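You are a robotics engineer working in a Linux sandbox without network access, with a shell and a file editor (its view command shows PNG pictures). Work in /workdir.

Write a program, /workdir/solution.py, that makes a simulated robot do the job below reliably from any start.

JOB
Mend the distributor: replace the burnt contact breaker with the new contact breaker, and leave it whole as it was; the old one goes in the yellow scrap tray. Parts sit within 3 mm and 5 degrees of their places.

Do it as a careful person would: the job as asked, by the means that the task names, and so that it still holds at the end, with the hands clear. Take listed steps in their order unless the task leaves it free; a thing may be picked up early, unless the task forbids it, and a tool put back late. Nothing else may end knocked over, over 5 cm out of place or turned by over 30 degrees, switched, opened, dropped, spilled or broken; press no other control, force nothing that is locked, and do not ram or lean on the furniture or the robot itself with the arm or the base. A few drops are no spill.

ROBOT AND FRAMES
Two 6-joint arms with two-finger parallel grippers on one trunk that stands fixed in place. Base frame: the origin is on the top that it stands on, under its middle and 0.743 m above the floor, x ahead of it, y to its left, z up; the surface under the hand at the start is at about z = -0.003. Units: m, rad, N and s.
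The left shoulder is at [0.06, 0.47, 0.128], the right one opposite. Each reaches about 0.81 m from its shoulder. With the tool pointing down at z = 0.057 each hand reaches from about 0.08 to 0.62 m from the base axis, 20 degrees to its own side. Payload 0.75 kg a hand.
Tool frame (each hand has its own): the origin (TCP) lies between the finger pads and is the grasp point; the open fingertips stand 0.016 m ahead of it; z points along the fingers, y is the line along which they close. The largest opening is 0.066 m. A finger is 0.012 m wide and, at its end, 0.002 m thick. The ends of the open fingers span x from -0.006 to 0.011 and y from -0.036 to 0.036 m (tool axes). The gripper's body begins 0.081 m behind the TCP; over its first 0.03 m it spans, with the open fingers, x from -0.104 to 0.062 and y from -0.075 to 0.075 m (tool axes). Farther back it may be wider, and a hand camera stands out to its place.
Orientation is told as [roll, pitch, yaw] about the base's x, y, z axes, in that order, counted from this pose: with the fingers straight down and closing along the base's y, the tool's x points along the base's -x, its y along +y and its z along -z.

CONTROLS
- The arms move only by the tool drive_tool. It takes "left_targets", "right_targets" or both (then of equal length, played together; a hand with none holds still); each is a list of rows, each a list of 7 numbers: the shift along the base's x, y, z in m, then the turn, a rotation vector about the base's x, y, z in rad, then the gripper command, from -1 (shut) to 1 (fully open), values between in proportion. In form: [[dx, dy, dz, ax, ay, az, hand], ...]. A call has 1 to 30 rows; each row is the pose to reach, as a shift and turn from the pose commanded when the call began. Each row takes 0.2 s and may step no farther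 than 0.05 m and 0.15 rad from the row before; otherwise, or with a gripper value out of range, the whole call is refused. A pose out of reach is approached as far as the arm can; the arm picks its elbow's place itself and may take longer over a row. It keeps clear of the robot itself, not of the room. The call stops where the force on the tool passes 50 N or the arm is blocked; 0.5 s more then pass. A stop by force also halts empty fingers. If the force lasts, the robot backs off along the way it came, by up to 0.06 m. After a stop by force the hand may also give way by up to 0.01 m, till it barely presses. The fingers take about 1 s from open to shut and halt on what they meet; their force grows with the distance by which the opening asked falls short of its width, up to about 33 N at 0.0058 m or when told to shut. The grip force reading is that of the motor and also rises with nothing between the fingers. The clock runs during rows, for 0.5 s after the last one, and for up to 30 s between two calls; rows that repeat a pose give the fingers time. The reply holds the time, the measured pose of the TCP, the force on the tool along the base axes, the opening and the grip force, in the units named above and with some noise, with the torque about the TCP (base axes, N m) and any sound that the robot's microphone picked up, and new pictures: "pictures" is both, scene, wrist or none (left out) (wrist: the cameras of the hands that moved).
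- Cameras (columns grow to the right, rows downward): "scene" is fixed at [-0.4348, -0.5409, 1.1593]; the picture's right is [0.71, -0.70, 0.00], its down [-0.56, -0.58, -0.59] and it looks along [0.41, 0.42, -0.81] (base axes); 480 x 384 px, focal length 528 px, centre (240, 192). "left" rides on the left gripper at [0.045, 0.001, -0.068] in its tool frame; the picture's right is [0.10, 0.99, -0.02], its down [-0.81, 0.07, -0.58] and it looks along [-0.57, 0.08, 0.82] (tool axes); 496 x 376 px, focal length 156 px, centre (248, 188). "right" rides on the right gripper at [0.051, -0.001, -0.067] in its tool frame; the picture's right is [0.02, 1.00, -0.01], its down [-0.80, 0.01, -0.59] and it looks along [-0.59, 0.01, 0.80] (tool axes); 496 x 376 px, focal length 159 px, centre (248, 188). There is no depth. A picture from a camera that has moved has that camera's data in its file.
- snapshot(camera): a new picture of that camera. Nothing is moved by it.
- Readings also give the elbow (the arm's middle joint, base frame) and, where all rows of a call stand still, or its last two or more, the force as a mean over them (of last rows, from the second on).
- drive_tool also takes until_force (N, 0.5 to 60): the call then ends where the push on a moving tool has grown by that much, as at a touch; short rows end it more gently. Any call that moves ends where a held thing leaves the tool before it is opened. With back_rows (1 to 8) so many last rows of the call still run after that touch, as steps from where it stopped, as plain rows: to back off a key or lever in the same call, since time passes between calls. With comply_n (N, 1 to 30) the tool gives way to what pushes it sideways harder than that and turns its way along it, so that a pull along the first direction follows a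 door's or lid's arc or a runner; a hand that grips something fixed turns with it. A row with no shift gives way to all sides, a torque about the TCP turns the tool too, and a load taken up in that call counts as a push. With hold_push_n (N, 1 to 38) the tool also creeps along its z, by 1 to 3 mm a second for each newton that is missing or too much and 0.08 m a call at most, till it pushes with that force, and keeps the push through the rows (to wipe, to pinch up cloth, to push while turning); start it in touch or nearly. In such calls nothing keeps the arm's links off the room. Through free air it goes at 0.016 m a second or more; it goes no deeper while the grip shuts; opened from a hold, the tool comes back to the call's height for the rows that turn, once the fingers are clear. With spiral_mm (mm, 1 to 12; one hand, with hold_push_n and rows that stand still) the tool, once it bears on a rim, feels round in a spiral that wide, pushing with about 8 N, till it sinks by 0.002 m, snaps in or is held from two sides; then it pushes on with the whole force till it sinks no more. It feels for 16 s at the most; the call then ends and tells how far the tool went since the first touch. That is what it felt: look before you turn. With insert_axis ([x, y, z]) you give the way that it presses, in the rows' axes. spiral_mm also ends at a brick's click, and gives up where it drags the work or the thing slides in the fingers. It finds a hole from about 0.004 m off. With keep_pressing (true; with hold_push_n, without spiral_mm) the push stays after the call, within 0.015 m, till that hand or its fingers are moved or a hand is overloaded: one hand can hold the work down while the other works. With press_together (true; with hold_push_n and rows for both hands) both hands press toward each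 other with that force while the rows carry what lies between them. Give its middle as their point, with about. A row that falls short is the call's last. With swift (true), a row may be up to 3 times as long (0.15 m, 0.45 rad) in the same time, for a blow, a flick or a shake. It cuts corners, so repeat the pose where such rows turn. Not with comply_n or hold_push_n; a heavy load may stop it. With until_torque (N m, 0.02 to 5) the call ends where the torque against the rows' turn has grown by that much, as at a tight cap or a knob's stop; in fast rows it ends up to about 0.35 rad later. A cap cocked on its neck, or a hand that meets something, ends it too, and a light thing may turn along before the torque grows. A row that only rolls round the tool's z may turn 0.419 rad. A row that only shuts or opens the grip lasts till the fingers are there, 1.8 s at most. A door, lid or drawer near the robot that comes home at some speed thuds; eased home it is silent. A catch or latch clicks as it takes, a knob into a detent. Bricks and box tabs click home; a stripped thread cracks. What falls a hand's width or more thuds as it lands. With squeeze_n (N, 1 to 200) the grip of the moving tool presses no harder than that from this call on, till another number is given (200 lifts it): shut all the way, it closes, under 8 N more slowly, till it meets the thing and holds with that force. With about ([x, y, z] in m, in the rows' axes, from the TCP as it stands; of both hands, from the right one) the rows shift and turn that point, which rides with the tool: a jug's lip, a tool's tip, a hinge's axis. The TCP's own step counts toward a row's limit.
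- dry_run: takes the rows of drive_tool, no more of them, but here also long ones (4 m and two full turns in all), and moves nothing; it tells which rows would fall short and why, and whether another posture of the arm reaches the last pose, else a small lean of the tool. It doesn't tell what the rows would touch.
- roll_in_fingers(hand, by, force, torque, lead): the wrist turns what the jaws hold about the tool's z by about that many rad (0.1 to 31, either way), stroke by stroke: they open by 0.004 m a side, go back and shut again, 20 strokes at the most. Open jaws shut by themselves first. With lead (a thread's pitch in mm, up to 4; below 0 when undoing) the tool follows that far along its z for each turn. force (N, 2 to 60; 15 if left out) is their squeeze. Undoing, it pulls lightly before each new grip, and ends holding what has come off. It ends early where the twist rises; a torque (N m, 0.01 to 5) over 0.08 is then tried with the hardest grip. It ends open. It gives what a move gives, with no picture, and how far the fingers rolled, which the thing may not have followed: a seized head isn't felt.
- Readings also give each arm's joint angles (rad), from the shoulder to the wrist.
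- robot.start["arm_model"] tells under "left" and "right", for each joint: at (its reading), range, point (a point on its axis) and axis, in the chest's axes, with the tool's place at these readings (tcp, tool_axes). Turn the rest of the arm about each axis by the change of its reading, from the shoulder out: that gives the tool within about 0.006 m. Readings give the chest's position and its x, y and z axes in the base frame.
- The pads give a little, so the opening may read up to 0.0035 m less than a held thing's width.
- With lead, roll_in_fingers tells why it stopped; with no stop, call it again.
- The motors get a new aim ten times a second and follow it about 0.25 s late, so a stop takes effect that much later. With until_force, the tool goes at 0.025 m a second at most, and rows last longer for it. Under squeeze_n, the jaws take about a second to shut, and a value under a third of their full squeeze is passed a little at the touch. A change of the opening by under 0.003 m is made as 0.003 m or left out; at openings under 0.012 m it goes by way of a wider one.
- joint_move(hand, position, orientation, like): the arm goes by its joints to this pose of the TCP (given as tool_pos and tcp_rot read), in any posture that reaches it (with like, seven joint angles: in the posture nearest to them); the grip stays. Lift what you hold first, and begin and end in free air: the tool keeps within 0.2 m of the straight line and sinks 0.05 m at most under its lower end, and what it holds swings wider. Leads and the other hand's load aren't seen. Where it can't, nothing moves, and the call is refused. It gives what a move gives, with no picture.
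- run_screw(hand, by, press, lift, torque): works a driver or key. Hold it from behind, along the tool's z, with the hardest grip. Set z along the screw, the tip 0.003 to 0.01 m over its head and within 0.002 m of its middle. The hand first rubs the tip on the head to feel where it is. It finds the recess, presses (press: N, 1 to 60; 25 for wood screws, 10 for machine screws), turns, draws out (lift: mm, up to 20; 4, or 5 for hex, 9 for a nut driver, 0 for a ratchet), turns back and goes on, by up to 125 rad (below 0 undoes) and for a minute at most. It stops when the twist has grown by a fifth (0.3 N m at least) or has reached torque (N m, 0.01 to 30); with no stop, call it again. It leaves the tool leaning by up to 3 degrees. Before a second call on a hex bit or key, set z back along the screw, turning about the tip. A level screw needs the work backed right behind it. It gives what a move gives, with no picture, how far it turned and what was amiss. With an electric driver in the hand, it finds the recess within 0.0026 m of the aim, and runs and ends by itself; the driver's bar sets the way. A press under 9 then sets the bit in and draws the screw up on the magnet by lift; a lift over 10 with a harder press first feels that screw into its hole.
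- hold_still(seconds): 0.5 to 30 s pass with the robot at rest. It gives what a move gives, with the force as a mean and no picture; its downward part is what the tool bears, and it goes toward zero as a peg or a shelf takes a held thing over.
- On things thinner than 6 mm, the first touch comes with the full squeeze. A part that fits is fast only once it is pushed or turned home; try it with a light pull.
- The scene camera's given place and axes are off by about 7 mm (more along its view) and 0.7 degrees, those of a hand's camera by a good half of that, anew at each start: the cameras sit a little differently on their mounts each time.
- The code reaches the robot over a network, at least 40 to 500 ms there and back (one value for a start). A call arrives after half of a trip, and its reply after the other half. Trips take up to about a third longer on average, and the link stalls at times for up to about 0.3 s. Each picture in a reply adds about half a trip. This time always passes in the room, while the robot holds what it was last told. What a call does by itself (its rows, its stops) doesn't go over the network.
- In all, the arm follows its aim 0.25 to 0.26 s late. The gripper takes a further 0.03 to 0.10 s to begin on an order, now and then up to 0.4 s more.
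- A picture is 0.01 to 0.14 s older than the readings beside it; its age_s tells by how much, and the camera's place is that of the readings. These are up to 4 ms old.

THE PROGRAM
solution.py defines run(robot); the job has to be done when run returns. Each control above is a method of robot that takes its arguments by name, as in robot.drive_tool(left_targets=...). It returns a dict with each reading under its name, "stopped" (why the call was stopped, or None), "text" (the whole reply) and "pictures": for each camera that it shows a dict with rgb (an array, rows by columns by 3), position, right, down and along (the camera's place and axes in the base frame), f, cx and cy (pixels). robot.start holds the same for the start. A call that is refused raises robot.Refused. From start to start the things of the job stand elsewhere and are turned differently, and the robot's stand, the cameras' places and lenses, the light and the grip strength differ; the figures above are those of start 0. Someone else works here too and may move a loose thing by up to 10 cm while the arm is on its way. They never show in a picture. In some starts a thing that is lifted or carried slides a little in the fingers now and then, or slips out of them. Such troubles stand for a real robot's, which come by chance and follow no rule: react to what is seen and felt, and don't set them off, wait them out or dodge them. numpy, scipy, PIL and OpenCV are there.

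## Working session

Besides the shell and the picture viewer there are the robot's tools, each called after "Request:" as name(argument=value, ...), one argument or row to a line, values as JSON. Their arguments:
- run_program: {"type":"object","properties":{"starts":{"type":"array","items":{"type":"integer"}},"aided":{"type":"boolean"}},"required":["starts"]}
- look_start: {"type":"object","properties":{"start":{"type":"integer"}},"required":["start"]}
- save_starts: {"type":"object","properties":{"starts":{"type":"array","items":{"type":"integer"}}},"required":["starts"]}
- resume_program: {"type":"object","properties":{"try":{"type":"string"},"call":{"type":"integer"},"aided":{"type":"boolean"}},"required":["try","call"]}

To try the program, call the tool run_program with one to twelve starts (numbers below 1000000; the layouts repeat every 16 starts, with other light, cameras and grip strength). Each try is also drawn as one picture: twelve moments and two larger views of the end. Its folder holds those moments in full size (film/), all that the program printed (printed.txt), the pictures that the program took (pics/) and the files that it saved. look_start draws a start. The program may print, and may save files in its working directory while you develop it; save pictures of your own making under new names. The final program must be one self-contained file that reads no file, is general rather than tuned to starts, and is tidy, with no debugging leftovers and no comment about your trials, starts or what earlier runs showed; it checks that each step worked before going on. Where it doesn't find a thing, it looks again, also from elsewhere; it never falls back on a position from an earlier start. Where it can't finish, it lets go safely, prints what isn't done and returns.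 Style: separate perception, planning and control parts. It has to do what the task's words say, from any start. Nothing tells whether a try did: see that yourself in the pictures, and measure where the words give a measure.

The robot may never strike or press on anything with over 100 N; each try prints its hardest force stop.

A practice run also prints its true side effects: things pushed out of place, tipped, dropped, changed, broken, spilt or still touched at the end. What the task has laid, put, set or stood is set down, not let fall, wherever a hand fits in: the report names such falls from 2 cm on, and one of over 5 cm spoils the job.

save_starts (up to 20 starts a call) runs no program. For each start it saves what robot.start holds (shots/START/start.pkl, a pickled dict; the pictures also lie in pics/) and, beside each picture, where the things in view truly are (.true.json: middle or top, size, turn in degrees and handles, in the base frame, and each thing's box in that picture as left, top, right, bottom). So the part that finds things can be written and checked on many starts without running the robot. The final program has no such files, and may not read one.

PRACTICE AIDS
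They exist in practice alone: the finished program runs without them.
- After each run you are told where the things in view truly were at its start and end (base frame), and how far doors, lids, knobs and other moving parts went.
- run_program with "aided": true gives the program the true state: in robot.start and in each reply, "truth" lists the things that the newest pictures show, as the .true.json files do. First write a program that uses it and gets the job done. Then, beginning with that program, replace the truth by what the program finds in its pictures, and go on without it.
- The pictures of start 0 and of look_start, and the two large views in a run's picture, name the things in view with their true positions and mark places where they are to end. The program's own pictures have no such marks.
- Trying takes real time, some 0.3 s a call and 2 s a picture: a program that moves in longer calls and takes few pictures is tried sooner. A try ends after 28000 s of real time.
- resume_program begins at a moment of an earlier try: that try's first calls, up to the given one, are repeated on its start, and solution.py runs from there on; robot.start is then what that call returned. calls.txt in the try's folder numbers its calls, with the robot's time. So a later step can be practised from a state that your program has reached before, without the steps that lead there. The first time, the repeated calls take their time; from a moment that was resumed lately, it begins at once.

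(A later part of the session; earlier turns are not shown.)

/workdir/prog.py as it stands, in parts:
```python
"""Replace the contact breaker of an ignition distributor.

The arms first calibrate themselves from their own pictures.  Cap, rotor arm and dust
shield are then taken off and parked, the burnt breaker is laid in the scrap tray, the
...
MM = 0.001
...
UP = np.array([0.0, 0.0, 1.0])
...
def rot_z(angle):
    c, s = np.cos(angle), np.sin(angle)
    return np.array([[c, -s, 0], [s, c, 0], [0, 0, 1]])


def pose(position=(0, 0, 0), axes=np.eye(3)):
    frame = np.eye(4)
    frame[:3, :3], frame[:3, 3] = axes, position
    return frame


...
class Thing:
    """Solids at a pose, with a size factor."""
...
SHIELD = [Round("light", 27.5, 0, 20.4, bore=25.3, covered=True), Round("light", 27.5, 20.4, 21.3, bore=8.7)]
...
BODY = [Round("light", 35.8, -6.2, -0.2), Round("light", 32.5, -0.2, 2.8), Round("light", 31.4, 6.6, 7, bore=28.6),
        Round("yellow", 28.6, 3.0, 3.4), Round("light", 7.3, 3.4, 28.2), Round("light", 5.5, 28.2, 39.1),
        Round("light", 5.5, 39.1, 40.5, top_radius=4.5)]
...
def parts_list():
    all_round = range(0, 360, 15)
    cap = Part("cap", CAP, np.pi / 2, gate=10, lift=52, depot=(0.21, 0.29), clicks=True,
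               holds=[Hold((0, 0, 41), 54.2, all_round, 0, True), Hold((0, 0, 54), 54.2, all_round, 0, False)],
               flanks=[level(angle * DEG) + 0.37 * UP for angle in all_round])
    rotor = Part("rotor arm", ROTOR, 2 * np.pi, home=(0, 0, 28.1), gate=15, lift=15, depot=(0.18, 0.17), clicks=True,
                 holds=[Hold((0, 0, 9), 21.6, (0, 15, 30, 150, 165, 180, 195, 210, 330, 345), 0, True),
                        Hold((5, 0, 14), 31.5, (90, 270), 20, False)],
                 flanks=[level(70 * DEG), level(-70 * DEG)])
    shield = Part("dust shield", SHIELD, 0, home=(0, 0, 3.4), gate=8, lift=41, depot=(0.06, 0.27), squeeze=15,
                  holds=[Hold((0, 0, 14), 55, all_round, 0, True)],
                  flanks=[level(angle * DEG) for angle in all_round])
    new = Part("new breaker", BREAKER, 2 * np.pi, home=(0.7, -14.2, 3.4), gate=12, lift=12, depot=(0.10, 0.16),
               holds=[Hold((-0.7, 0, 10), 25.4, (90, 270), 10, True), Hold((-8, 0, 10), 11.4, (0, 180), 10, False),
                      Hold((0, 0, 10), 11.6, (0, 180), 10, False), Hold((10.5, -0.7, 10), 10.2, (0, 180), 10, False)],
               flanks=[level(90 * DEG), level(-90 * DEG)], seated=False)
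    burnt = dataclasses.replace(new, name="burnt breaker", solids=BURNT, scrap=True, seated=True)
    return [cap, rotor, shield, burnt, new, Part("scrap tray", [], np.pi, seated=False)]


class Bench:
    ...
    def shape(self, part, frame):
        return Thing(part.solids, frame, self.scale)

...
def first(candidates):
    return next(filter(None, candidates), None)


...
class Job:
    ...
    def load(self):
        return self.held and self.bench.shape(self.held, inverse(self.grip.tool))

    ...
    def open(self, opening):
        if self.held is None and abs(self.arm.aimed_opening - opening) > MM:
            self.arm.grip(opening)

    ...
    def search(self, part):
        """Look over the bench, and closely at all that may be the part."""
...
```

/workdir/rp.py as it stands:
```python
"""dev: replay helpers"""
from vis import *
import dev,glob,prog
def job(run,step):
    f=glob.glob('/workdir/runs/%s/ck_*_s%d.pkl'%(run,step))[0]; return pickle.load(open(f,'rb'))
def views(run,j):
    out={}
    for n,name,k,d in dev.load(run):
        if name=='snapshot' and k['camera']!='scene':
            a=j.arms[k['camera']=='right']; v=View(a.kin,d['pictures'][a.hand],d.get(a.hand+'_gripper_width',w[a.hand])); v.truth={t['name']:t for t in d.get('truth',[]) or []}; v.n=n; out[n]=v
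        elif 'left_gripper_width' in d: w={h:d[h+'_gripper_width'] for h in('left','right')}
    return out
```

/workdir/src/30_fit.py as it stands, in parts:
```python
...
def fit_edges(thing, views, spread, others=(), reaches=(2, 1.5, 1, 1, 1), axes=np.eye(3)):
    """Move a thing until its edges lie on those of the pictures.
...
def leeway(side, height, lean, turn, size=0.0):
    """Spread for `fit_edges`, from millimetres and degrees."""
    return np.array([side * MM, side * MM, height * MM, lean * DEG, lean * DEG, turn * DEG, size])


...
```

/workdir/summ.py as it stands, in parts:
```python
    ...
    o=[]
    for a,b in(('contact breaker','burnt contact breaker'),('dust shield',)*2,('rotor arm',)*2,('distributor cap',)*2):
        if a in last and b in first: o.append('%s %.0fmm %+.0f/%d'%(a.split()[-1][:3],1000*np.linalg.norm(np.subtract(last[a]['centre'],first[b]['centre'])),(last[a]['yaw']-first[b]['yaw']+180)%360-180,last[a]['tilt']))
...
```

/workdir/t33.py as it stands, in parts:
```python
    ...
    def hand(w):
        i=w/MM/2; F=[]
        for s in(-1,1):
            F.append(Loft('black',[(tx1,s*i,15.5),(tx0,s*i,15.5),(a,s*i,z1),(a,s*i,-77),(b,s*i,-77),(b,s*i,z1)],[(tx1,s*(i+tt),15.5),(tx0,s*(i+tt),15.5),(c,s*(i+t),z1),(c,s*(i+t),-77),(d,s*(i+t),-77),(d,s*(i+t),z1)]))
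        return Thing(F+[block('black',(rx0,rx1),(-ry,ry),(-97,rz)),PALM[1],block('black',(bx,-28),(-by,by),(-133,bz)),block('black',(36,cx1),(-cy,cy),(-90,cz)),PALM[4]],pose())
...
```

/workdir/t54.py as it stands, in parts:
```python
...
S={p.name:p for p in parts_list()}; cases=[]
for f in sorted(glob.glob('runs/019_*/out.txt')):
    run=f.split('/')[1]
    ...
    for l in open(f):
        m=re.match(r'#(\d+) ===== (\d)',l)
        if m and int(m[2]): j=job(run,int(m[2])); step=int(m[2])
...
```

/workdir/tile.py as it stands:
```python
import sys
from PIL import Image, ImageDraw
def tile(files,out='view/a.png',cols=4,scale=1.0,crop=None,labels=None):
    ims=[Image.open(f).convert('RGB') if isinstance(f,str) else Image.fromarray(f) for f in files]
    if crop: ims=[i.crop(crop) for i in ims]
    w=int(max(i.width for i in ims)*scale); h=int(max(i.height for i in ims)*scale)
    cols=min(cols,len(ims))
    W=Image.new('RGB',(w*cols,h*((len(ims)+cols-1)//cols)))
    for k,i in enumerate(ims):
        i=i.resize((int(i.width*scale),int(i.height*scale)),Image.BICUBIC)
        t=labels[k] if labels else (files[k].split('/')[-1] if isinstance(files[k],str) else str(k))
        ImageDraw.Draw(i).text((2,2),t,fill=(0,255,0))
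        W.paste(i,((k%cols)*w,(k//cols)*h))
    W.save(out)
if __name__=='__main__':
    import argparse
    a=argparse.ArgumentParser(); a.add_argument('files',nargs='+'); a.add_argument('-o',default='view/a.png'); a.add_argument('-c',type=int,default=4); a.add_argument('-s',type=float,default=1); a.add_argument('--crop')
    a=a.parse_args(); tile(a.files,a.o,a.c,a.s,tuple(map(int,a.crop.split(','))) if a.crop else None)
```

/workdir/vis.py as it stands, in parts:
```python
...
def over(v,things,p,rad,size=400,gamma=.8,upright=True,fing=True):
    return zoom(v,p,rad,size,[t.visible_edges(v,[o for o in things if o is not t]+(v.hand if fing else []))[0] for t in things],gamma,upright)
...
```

```bash
cd /workdir; sed -n '/^def leeway/,/^class /p' src/30_fit.py | head -90; cat > t65.py <<'EOF'
from rp import *
import re,sys,os
out=[]
for d in sorted(glob.glob('runs/02[78]_start*')+glob.glob('runs/031_start*')):
    run=os.path.basename(d)
    try: j=job(run,5)
    except IndexError: continue
    b=j.bench; V=views(run,j); first={}
    for n in sorted(V):
        for k,t in V[n].truth.items(): first.setdefault(k,t)
    step=0
    for l in open(d+'/out.txt'):
        m=re.search(r'===== (\d)',l)
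        if m: step=int(m.group(1))
        m=re.match(r'#(\d+)   in hand.*score [-\d.]+ \[(.*?)\] yaw ([-\d.]+)',l)
        if not m or not 5<=step<=8: continue
        part,tn,sn={5:(b.breaker,'contact breaker','burnt contact breaker'),6:(b.shield,'dust shield','dust shield'),7:(b.rotor,'rotor arm','rotor arm'),8:(b.cap,'distributor cap','distributor cap')}[step]
        p=np.array(m.group(2).split(),float)*MM; v=V[int(m.group(1))]
        if np.linalg.norm((p-part.seat[:3,3])[:2])>.02 or tn not in v.truth: continue
        e=np.subtract(v.truth[tn]['centre'],first[sn]['centre'])-(p-part.seat[:3,3])
        th=b.shape(part,pose(p,rot_z(float(m.group(3))*DEG)))
        seated=[b.shape(q,q.seat) for q in(b.breaker,b.shield,b.rotor)[:step-5]]
        out.append((run,step,v,th,b.body,seated,b.stand,e,p[2]-part.seat[2,3]))
pickle.dump(out,open('gate.pkl','wb')); print(len(out))
EOF
python t65.py
```

```text
def leeway(side, height, lean, turn, size=0.0):
    """Spread for `fit_edges`, from millimetres and degrees."""
    return np.array([side * MM, side * MM, height * MM, lean * DEG, lean * DEG, turn * DEG, size])


def log_colours(colours):
    return np.log(np.maximum(colours, 0) + 8)


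def paint_scores(colours, backdrop):
    """How well colours suit each of the paints, from -1 to 1, against a backdrop's colour."""
    logs = log_colours(colours)
    red, yellow = logs[..., 0] - logs[..., 1], logs[..., 1] - logs[..., 2]
    lighter = logs.mean(-1) - log_colours(backdrop).mean()
    is_red = (red - 0.33) / 0.15
    is_yellow = (yellow - 0.3 - 3 * np.maximum(red - 0.3, 0)) / 0.15
    plain = 1 - np.maximum(is_red, is_yellow)
    return np.tanh(np.stack([np.minimum(is_red, 2 - is_yellow), is_yellow, np.minimum((-lighter - 0.4) / 0.3, plain),
                             np.minimum((lighter - 0.2) / 0.2, plain), np.minimum(0.3, plain)], -1))


def look_up(image, pixels):
    pixels = pixels.astype(np.float32)
    return cv2.remap(image, pixels[..., 0], pixels[..., 1], cv2.INTER_LINEAR, borderMode=cv2.BORDER_REPLICATE)


class Matcher:
228
```

```bash
cd /workdir && sed -n '/^def fit_edges/,/^def leeway/p' src/30_fit.py; cat > t66.py <<'EOF'
from vis import *
import collections
G=pickle.load(open('gate.pkl','rb')); R=collections.defaultdict(list); ims=[]
for run,step,v,th,body,seated,stand,e,h in G:
    if h>.022: continue
    whole=Thing(BODY+[s for s in SHIELD if False],body.frame,body.scale)
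    fit,sc=fit_edges(whole,[v],leeway(1.5,.5,0,0),[th,*seated],(3,2,1.5,1,1))
    s=fit.position-body.position
    R[step,run].append(np.r_[e,s,sc]); 
    if len(R[step,run])==1 and run[-3:] in('106','112','107') and step in(5,7): ims.append(over(v,[fit,th,*seated[1:]],body.position+UP*.015,.05,500))
for step in(5,6,7,8):
    A=np.array([np.mean(x,0) for k,x in R.items() if k[0]==step]); print(step,'rms e',np.sqrt((A[:,:3]**2).mean(0))/MM,'rms e+s',np.sqrt(((A[:,:3]+A[:,3:6])**2).mean(0))/MM,'mean',(A[:,:3]+A[:,3:6]).mean(0)/MM)
    if step in(5,7):
        for k,x in R.items():
            if k[0]==step: m=np.mean(x,0); print('  ',k[1],len(x),'e',m[:3]/MM,'-s',-m[3:6]/MM,'%.2f'%m[6])
tile(ims,'view/a.png',3)
EOF
python t66.py
```

```text
def fit_edges(thing, views, spread, others=(), reaches=(2, 1.5, 1, 1, 1), axes=np.eye(3)):
    """Move a thing until its edges lie on those of the pictures.

    `spread` tells how far it may be off: shift and turn along `axes`, and relative size.
    Returns the thing and the share of its edges that were found.
    """
    prior, axes = thing, block_diag(axes, axes, 1)
    stiffness = axes @ np.diag(np.maximum(spread, 1e-7) ** -2.0) @ axes.T
    found = 0.0
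    for reach in reaches:
        hessian = stiffness.copy()
        pull = stiffness @ np.r_[difference(prior.frame, thing.frame), np.log(prior.scale / thing.scale)]
        found, expected = 0.0, 1e-6
        for view in views:
            points, directions = thing.visible_edges(view, [*others, *view.hand])
            if len(points) == 0:
                continue
            pixels, normals, lengths = edge_normals(view, points, directions)
            offsets, trust = nearest_edges(view, pixels, normals, reach)
            by_shift, lever = edge_sensitivity(view, points, normals), points - thing.position
            rows = np.c_[by_shift, np.cross(lever, by_shift), np.sum(lever * by_shift, 1)]
            weighted = rows.T * trust * lengths / reach ** 2
            hessian, pull = hessian + weighted @ rows, pull + weighted @ offsets
            found, expected = found + trust @ lengths, expected + lengths.sum()
        step = np.linalg.solve(hessian, pull)
        thing = Thing(thing.solids, displaced(thing.frame, step), thing.scale * np.exp(step[6]))
        found /= expected
    return thing, found


def leeway(side, height, lean, turn, size=0.0):
5 rms e [0.59 0.71 1.01] rms e+s [0.45 0.47 1.17] mean [-0.07 -0.14  0.82]
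   027_start3 1 e [-0.04  0.40  0.62] -s [-0.27  0.30  0.34] 0.49
   027_start7 1 e [ 0.65 -0.52  1.40] -s [-0.32  0.34 -0.15] 0.36
   027_start8 1 e [0.59 0.22 0.15] -s [ 0.49 -0.03  0.00] 0.40
   028_start12 1 e [ 0.19 -1.16  0.67] -s [ 0.55 -0.78 -1.29] 0.45
   028_start14 1 e [-0.90 -0.21  1.01] -s [-0.39 -0.34  0.34] 0.45
   028_start15 1 e [ 0.07 -0.34  1.02] -s [ 0.30  0.11 -0.33] 0.43
   028_start6 1 e [-0.20 -0.55  0.80] -s [ 0.04 -0.23  0.71] 0.44
   031_start100 1 e [ 0.42 -0.67  0.12] -s [ 0.16 -0.31 -0.27] 0.44
   031_start101 1 e [-0.53 -0.29 -0.33] -s [-0.27  0.25 -0.20] 0.41
   031_start103 1 e [ 0.54 -0.55  0.69] -s [-0.26  0.13  0.08] 0.42
   031_start105 2 e [-0.42  0.61  2.55] -s [-0.04 -0.09 -0.62] 0.47
   031_start106 18 e [0.12 1.44 0.26] -s [0.31 1.16 0.24] 0.47
   031_start107 3 e [0.56 0.56 0.88] -s [0.85 0.26 0.24] 0.40
   031_start108 1 e [ 0.98 -1.03  0.57] -s [ 0.68 -0.20 -0.93] 0.42
   031_start109 1 e [-0.13 -0.74  0.01] -s [ 0.42 -1.05 -0.27] 0.48
   031_start112 7 e [-1.36  0.85  1.84] -s [-0.75  1.09  0.63] 0.43
   031_start113 2 e [-0.37  0.58  0.34] -s [-0.07  0.36  0.06] 0.45
6 rms e [0.46 0.61 0.50] rms e+s [0.36 0.55 0.60] mean [-0.11 -0.12 -0.35]
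7 rms e [0.43 1.01 1.74] rms e+s [0.46 1.08 1.63] mean [0.17 0.59 1.08]
   027_start3 1 e [0.95 0.27 0.62] -s [ 0.41 -0.63  0.01] 0.41
   027_start7 1 e [-0.04 -0.66 -0.20] -s [-0.19  0.16  0.56] 0.43
   027_start8 1 e [0.21 2.09 2.50] -s [-0.00 -0.12  0.12] 0.44
   028_start12 1 e [-0.56  0.37  0.51] -s [-0.19  0.14 -0.05] 0.37
   028_start14 1 e [0.20 0.23 2.22] -s [-0.30  0.01  0.13] 0.49
   028_start15 1 e [ 0.55 -0.13 -0.35] -s [-0.20 -0.06 -0.17] 0.38
   028_start6 1 e [-0.27  1.66  2.61] -s [ 0.02 -0.10  0.26] 0.49
   031_start100 1 e [-0.20  0.25  1.04] -s [ 0.14 -0.47  0.00] 0.47
   031_start101 1 e [0.57 0.74 1.81] -s [0.17 0.26 0.17] 0.48
   031_start103 1 e [ 0.69 -0.10 -0.18] -s [-0.28 -0.04  0.24] 0.41
   031_start105 2 e [-0.19 -0.85  0.78] -s [-0.30 -0.01  0.45] 0.43
   031_start107 4 e [-0.01 -0.69 -0.72] -s [-0.28 -0.48  0.08] 0.53
   031_start108 1 e [-0.34  1.41  1.99] -s [-0.05  0.01  0.09] 0.42
   031_start112 1 e [-0.25  1.40  3.16] -s [ 0.25 -0.18  0.30] 0.44
   031_start113 1 e [-0.15  1.26  2.68] -s [-0.57 -0.12  0.11] 0.52
8 rms e [0.56 0.48 0.46] rms e+s [0.68 0.53 0.46] mean [ 0.28 -0.18 -0.08]
```

View /workdir/view/a.png

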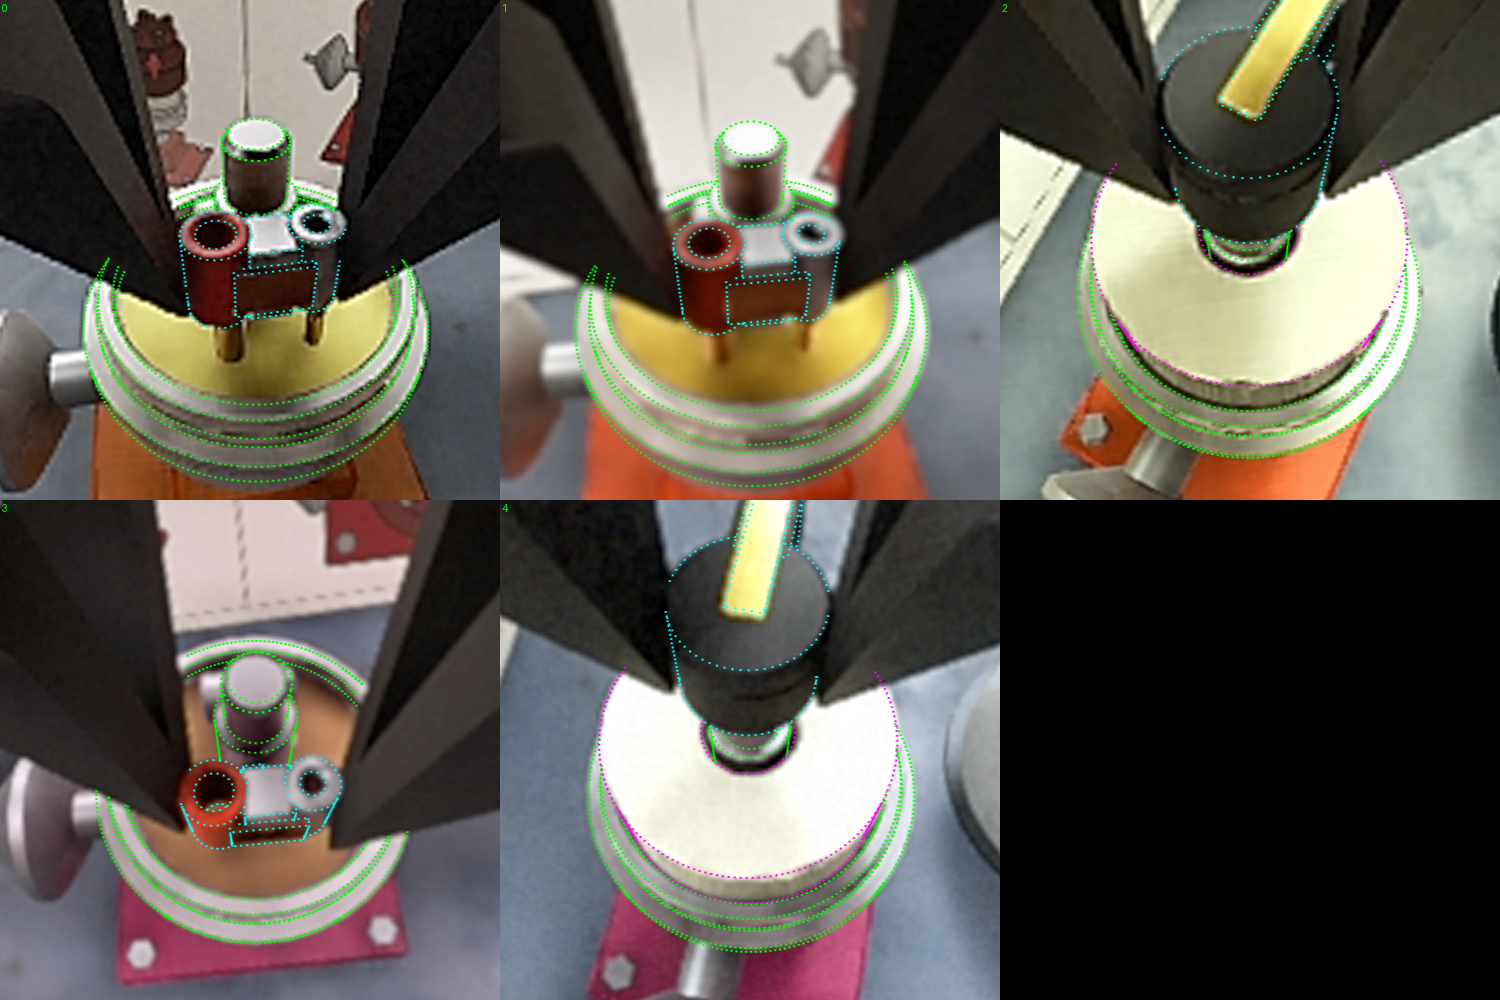

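```bash
cd /workdir; for r in 031_start112 031_start113 028_start6 027_start8 031_start107; do echo == $r; sed -n '/===== 7/,/===== 8/p' runs/$r/out.txt | grep "in hand\|measure rot\|press\|creep.*dir.*-1.00\] miss" | tail -n +1 | awk 'NR<=1 || /in hand/ || /press/ || p {print} {p=/in hand/&&c++>=2}' | head -6 | sed 's/dir \[[^]]*\]//' | cut -c1-200; done
```

```text
== 031_start112
#782   measure rotor arm True [142.97 193.92  -5.01] yaw -60.0 tilt 0.0 TRUE [152.00 188.00  -3.00] yaw -61.0 tilt 0
#807   in hand: moved [ 0.11 -0.03  0.03] [ 0.08 -0.05  1.12] score 1.93 [142.40 194.30  13.02] yaw -61.4 tilt 0.1 TRUE [151.00 189.00  15.00] yaw -62.0 tilt 0 w 21.4
#811   in hand: moved [-0.73 -0.06  2.65] [0.88 4.05 6.86] score 1.83 [107.02  62.87 136.18] yaw -96.0 tilt 3.8 TRUE [112.00  57.00 140.00] yaw -95.0 tilt 0 w 21.2
#817   in hand: moved [-0.03 -0.03 -0.00] [-0.01 -0.17 -0.18] score 1.94 [109.86  64.68 138.75] yaw -88.9 tilt 0.6 TRUE [116.00  60.00 141.00] yaw -88.0 tilt 4 w 21.2
#829    creep l -> True  miss [-0.05  0.03  0.53] [-0.30  0.02  0.04] 13.0/2 6.6/1 3.4/2 2.3/0 2.3/1 0.5/2
#830   in hand: moved [ 0.18  0.01 -0.14] [ 0.02 -0.10 -0.04] score 1.88 [107.98  64.81 128.11] yaw -89.0 tilt 0.5 TRUE [114.00  60.00 130.00] yaw -88.0 tilt 4 w 21.1
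== 031_start113
#583   measure rotor arm True [180.62 175.87  -5.71] yaw -90.1 tilt 0.0 TRUE [175.00 170.00  -7.00] yaw -90.0 tilt 0
#611   in hand: moved [-1.22  0.53  2.25] [ 0.04  4.46 -0.36] score 1.99 [181.38 174.80  10.10] yaw -89.8 tilt 4.4 TRUE [176.00 169.00  11.00] yaw -90.0 tilt 0 w 23.1
#615   in hand: moved [-0.08 -0.00  0.00] [ 0.00 -0.15  0.06] score 2.06 [152.68  26.34 150.71] yaw -90.5 tilt 0.1 TRUE [146.00  22.00 151.00] yaw -91.0 tilt 4 w 23.1
#624   in hand: moved [ 0.13 -0.02 -0.22] [ 0.03 -0.09  0.13] score 1.99 [154.11  26.67 135.91] yaw -90.4 tilt 0.3 TRUE [148.00  22.00 136.00] yaw -90.0 tilt 4 w 23.1
#632    creep l -> False  miss [ 0.60 -1.03  2.29] [-0.93 -0.20  0.03] 15.2/2 13.3/3 9.7/3 7.7/3 5.9/3 3.6/3 2.6/7 2.3/9
#639    press l clicked True -0.4/11 -0.5/11 -0.6/13 -0.7/17 -0.7/20 -1.8/20 -1.8/6 side [-0.19 -0.11]
== 028_start6
#625   measure rotor arm True [202.19 180.82  -1.41] yaw 179.9 tilt 0.0 TRUE [195.00 177.00  -2.00] yaw 180.0 tilt 0
#652   in hand: moved [-0.11  0.12  0.20] [-0.00 -0.04 -1.03] score 1.55 [201.21 181.67  16.87] yaw -179.2 tilt 0.1 TRUE [194.00 178.00  16.00] yaw -178.0 tilt 0 w 23.6
#656   in hand: moved [-0.87  0.24  2.07] [-0.00  4.64 -1.90] score 1.95 [144.95  59.66 155.56] yaw -88.2 tilt 4.7 TRUE [143.00  51.00 157.00] yaw -89.0 tilt 1 w 23.6
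#658   in hand: moved [ 0.03  0.05 -0.08] [-0.03 -0.09  0.10] score 2.05 [144.96  59.37 156.41] yaw -90.2 tilt 0.5 TRUE [143.00  52.00 157.00] yaw -91.0 tilt 4 w 23.6
#663    creep l -> True  miss [-0.93  0.37  0.46] [-0.34 -0.12 -0.11] 9.5/0 5.4/-0 5.3/1 3.6/2 0.4/2
#678   in hand: moved [ 0.09  0.03 -0.11] [-0.02 -0.06 -0.09] score 1.93 [144.55  59.48 145.06] yaw -90.0 tilt 0.5 TRUE [142.00  52.00 145.00] yaw -91.0 tilt 4 w 23.6
== 027_start8
#533   measure rotor arm True [ 94.26 215.21  -9.46] yaw -119.4 tilt 0.0 TRUE [ 92.00 210.00  -9.00] yaw -119.0 tilt 0
#560   in hand: moved [0.53 0.17 0.51] [ 0.12 -0.13  0.10] score 1.97 [ 94.00 216.18   8.29] yaw -119.5 tilt 0.1 TRUE [ 92.00 211.00   9.00] yaw -119.0 tilt 0 w 22.8
#564   in hand: moved [-0.43 -0.05  3.98] [-0.13  4.25 -1.39] score 2.02 [129.83  77.90 141.96] yaw -88.2 tilt 4.0 TRUE [131.00  73.00 143.00] yaw -88.0 tilt 1 w 22.8
#569   in hand: moved [-0.15  0.03  0.16] [-0.03 -0.13 -0.29] score 2.12 [129.81  78.89 144.76] yaw -89.3 tilt 0.2 TRUE [131.00  75.00 146.00] yaw -89.0 tilt 3 w 22.8
#574    creep l -> True  miss [-0.14  0.18  0.08] [-0.17 -0.15  0.00] 10.0/2 7.1/2 4.5/1 3.2/3 0.1/0
#575   in hand: moved [0.03 0.03 0.08] [-0.04 -0.04  0.17] score 2.05 [129.12  78.64 133.41] yaw -89.7 tilt 0.4 TRUE [130.00  75.00 135.00] yaw -89.0 tilt 3 w 22.8
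== 031_start107
#622   measure rotor arm True [110.42 224.58  -9.49] yaw -89.3 tilt 0.0 TRUE [103.00 219.00  -9.00] yaw -89.0 tilt 0
#649   in hand: moved [ 0.30  0.25 -0.12] [ 0.16  0.01 -0.19] score 1.81 [110.64 224.25   8.06] yaw -89.1 tilt 0.1 TRUE [103.00 218.00   8.00] yaw -89.0 tilt 0 w 22.0
#652   in hand: moved [-0.07  0.01  0.08] [0.10 0.02 0.19] score 1.76 [126.33  74.98 141.76] yaw -88.5 tilt 0.5 TRUE [119.00  69.00 142.00] yaw -88.0 tilt 0 w 22.0
#664   in hand: moved [ 0.07 -0.04  0.01] [ 0.11  0.00 -0.15] score 1.75 [127.56  76.34 129.53] yaw -88.2 tilt 0.2 TRUE [121.00  71.00 129.00] yaw -88.0 tilt 0 w 22.0
#668    creep l -> False  miss [ 0.30 -0.03 14.24] [-0.73 -0.11  0.13] 17.4/2 15.0/2 14.2/11 14.2/16
#670   in hand: moved [-0.11  0.01  0.09] [0.08 0.01 0.22] score 1.73 [127.55  76.23 138.62] yaw -88.2 tilt 0.4 TRUE [121.00  71.00 138.00] yaw -88.0 tilt 0 w 22.0
```

```bash
cd /workdir && wc -l src/*.py && df -h . | tail -1 && ls runs | tail -30
```

```text
   140 src/00_head.py
    81 src/10_model.py
   287 src/15_shapes.py
   229 src/20_calib.py
   197 src/30_fit.py
   200 src/40_find.py
   206 src/45_bench.py
   363 src/50_plan.py
   154 src/60_control.py
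   387 src/70_job.py
  2244 total
/dev/vda        252G   36G   46G  44% /
024_start0
025_start0
026_start11
026_start13
027_start3
027_start6
027_start7
027_start8
028_start12
028_start14
028_start15
028_start6
029_start16
029_start18
030_start19
030_start21
030_start23
030_start25
031_start100
031_start101
031_start102
031_start103
031_start104
031_start105
031_start106
031_start107
031_start108
031_start109
031_start112
031_start113
```

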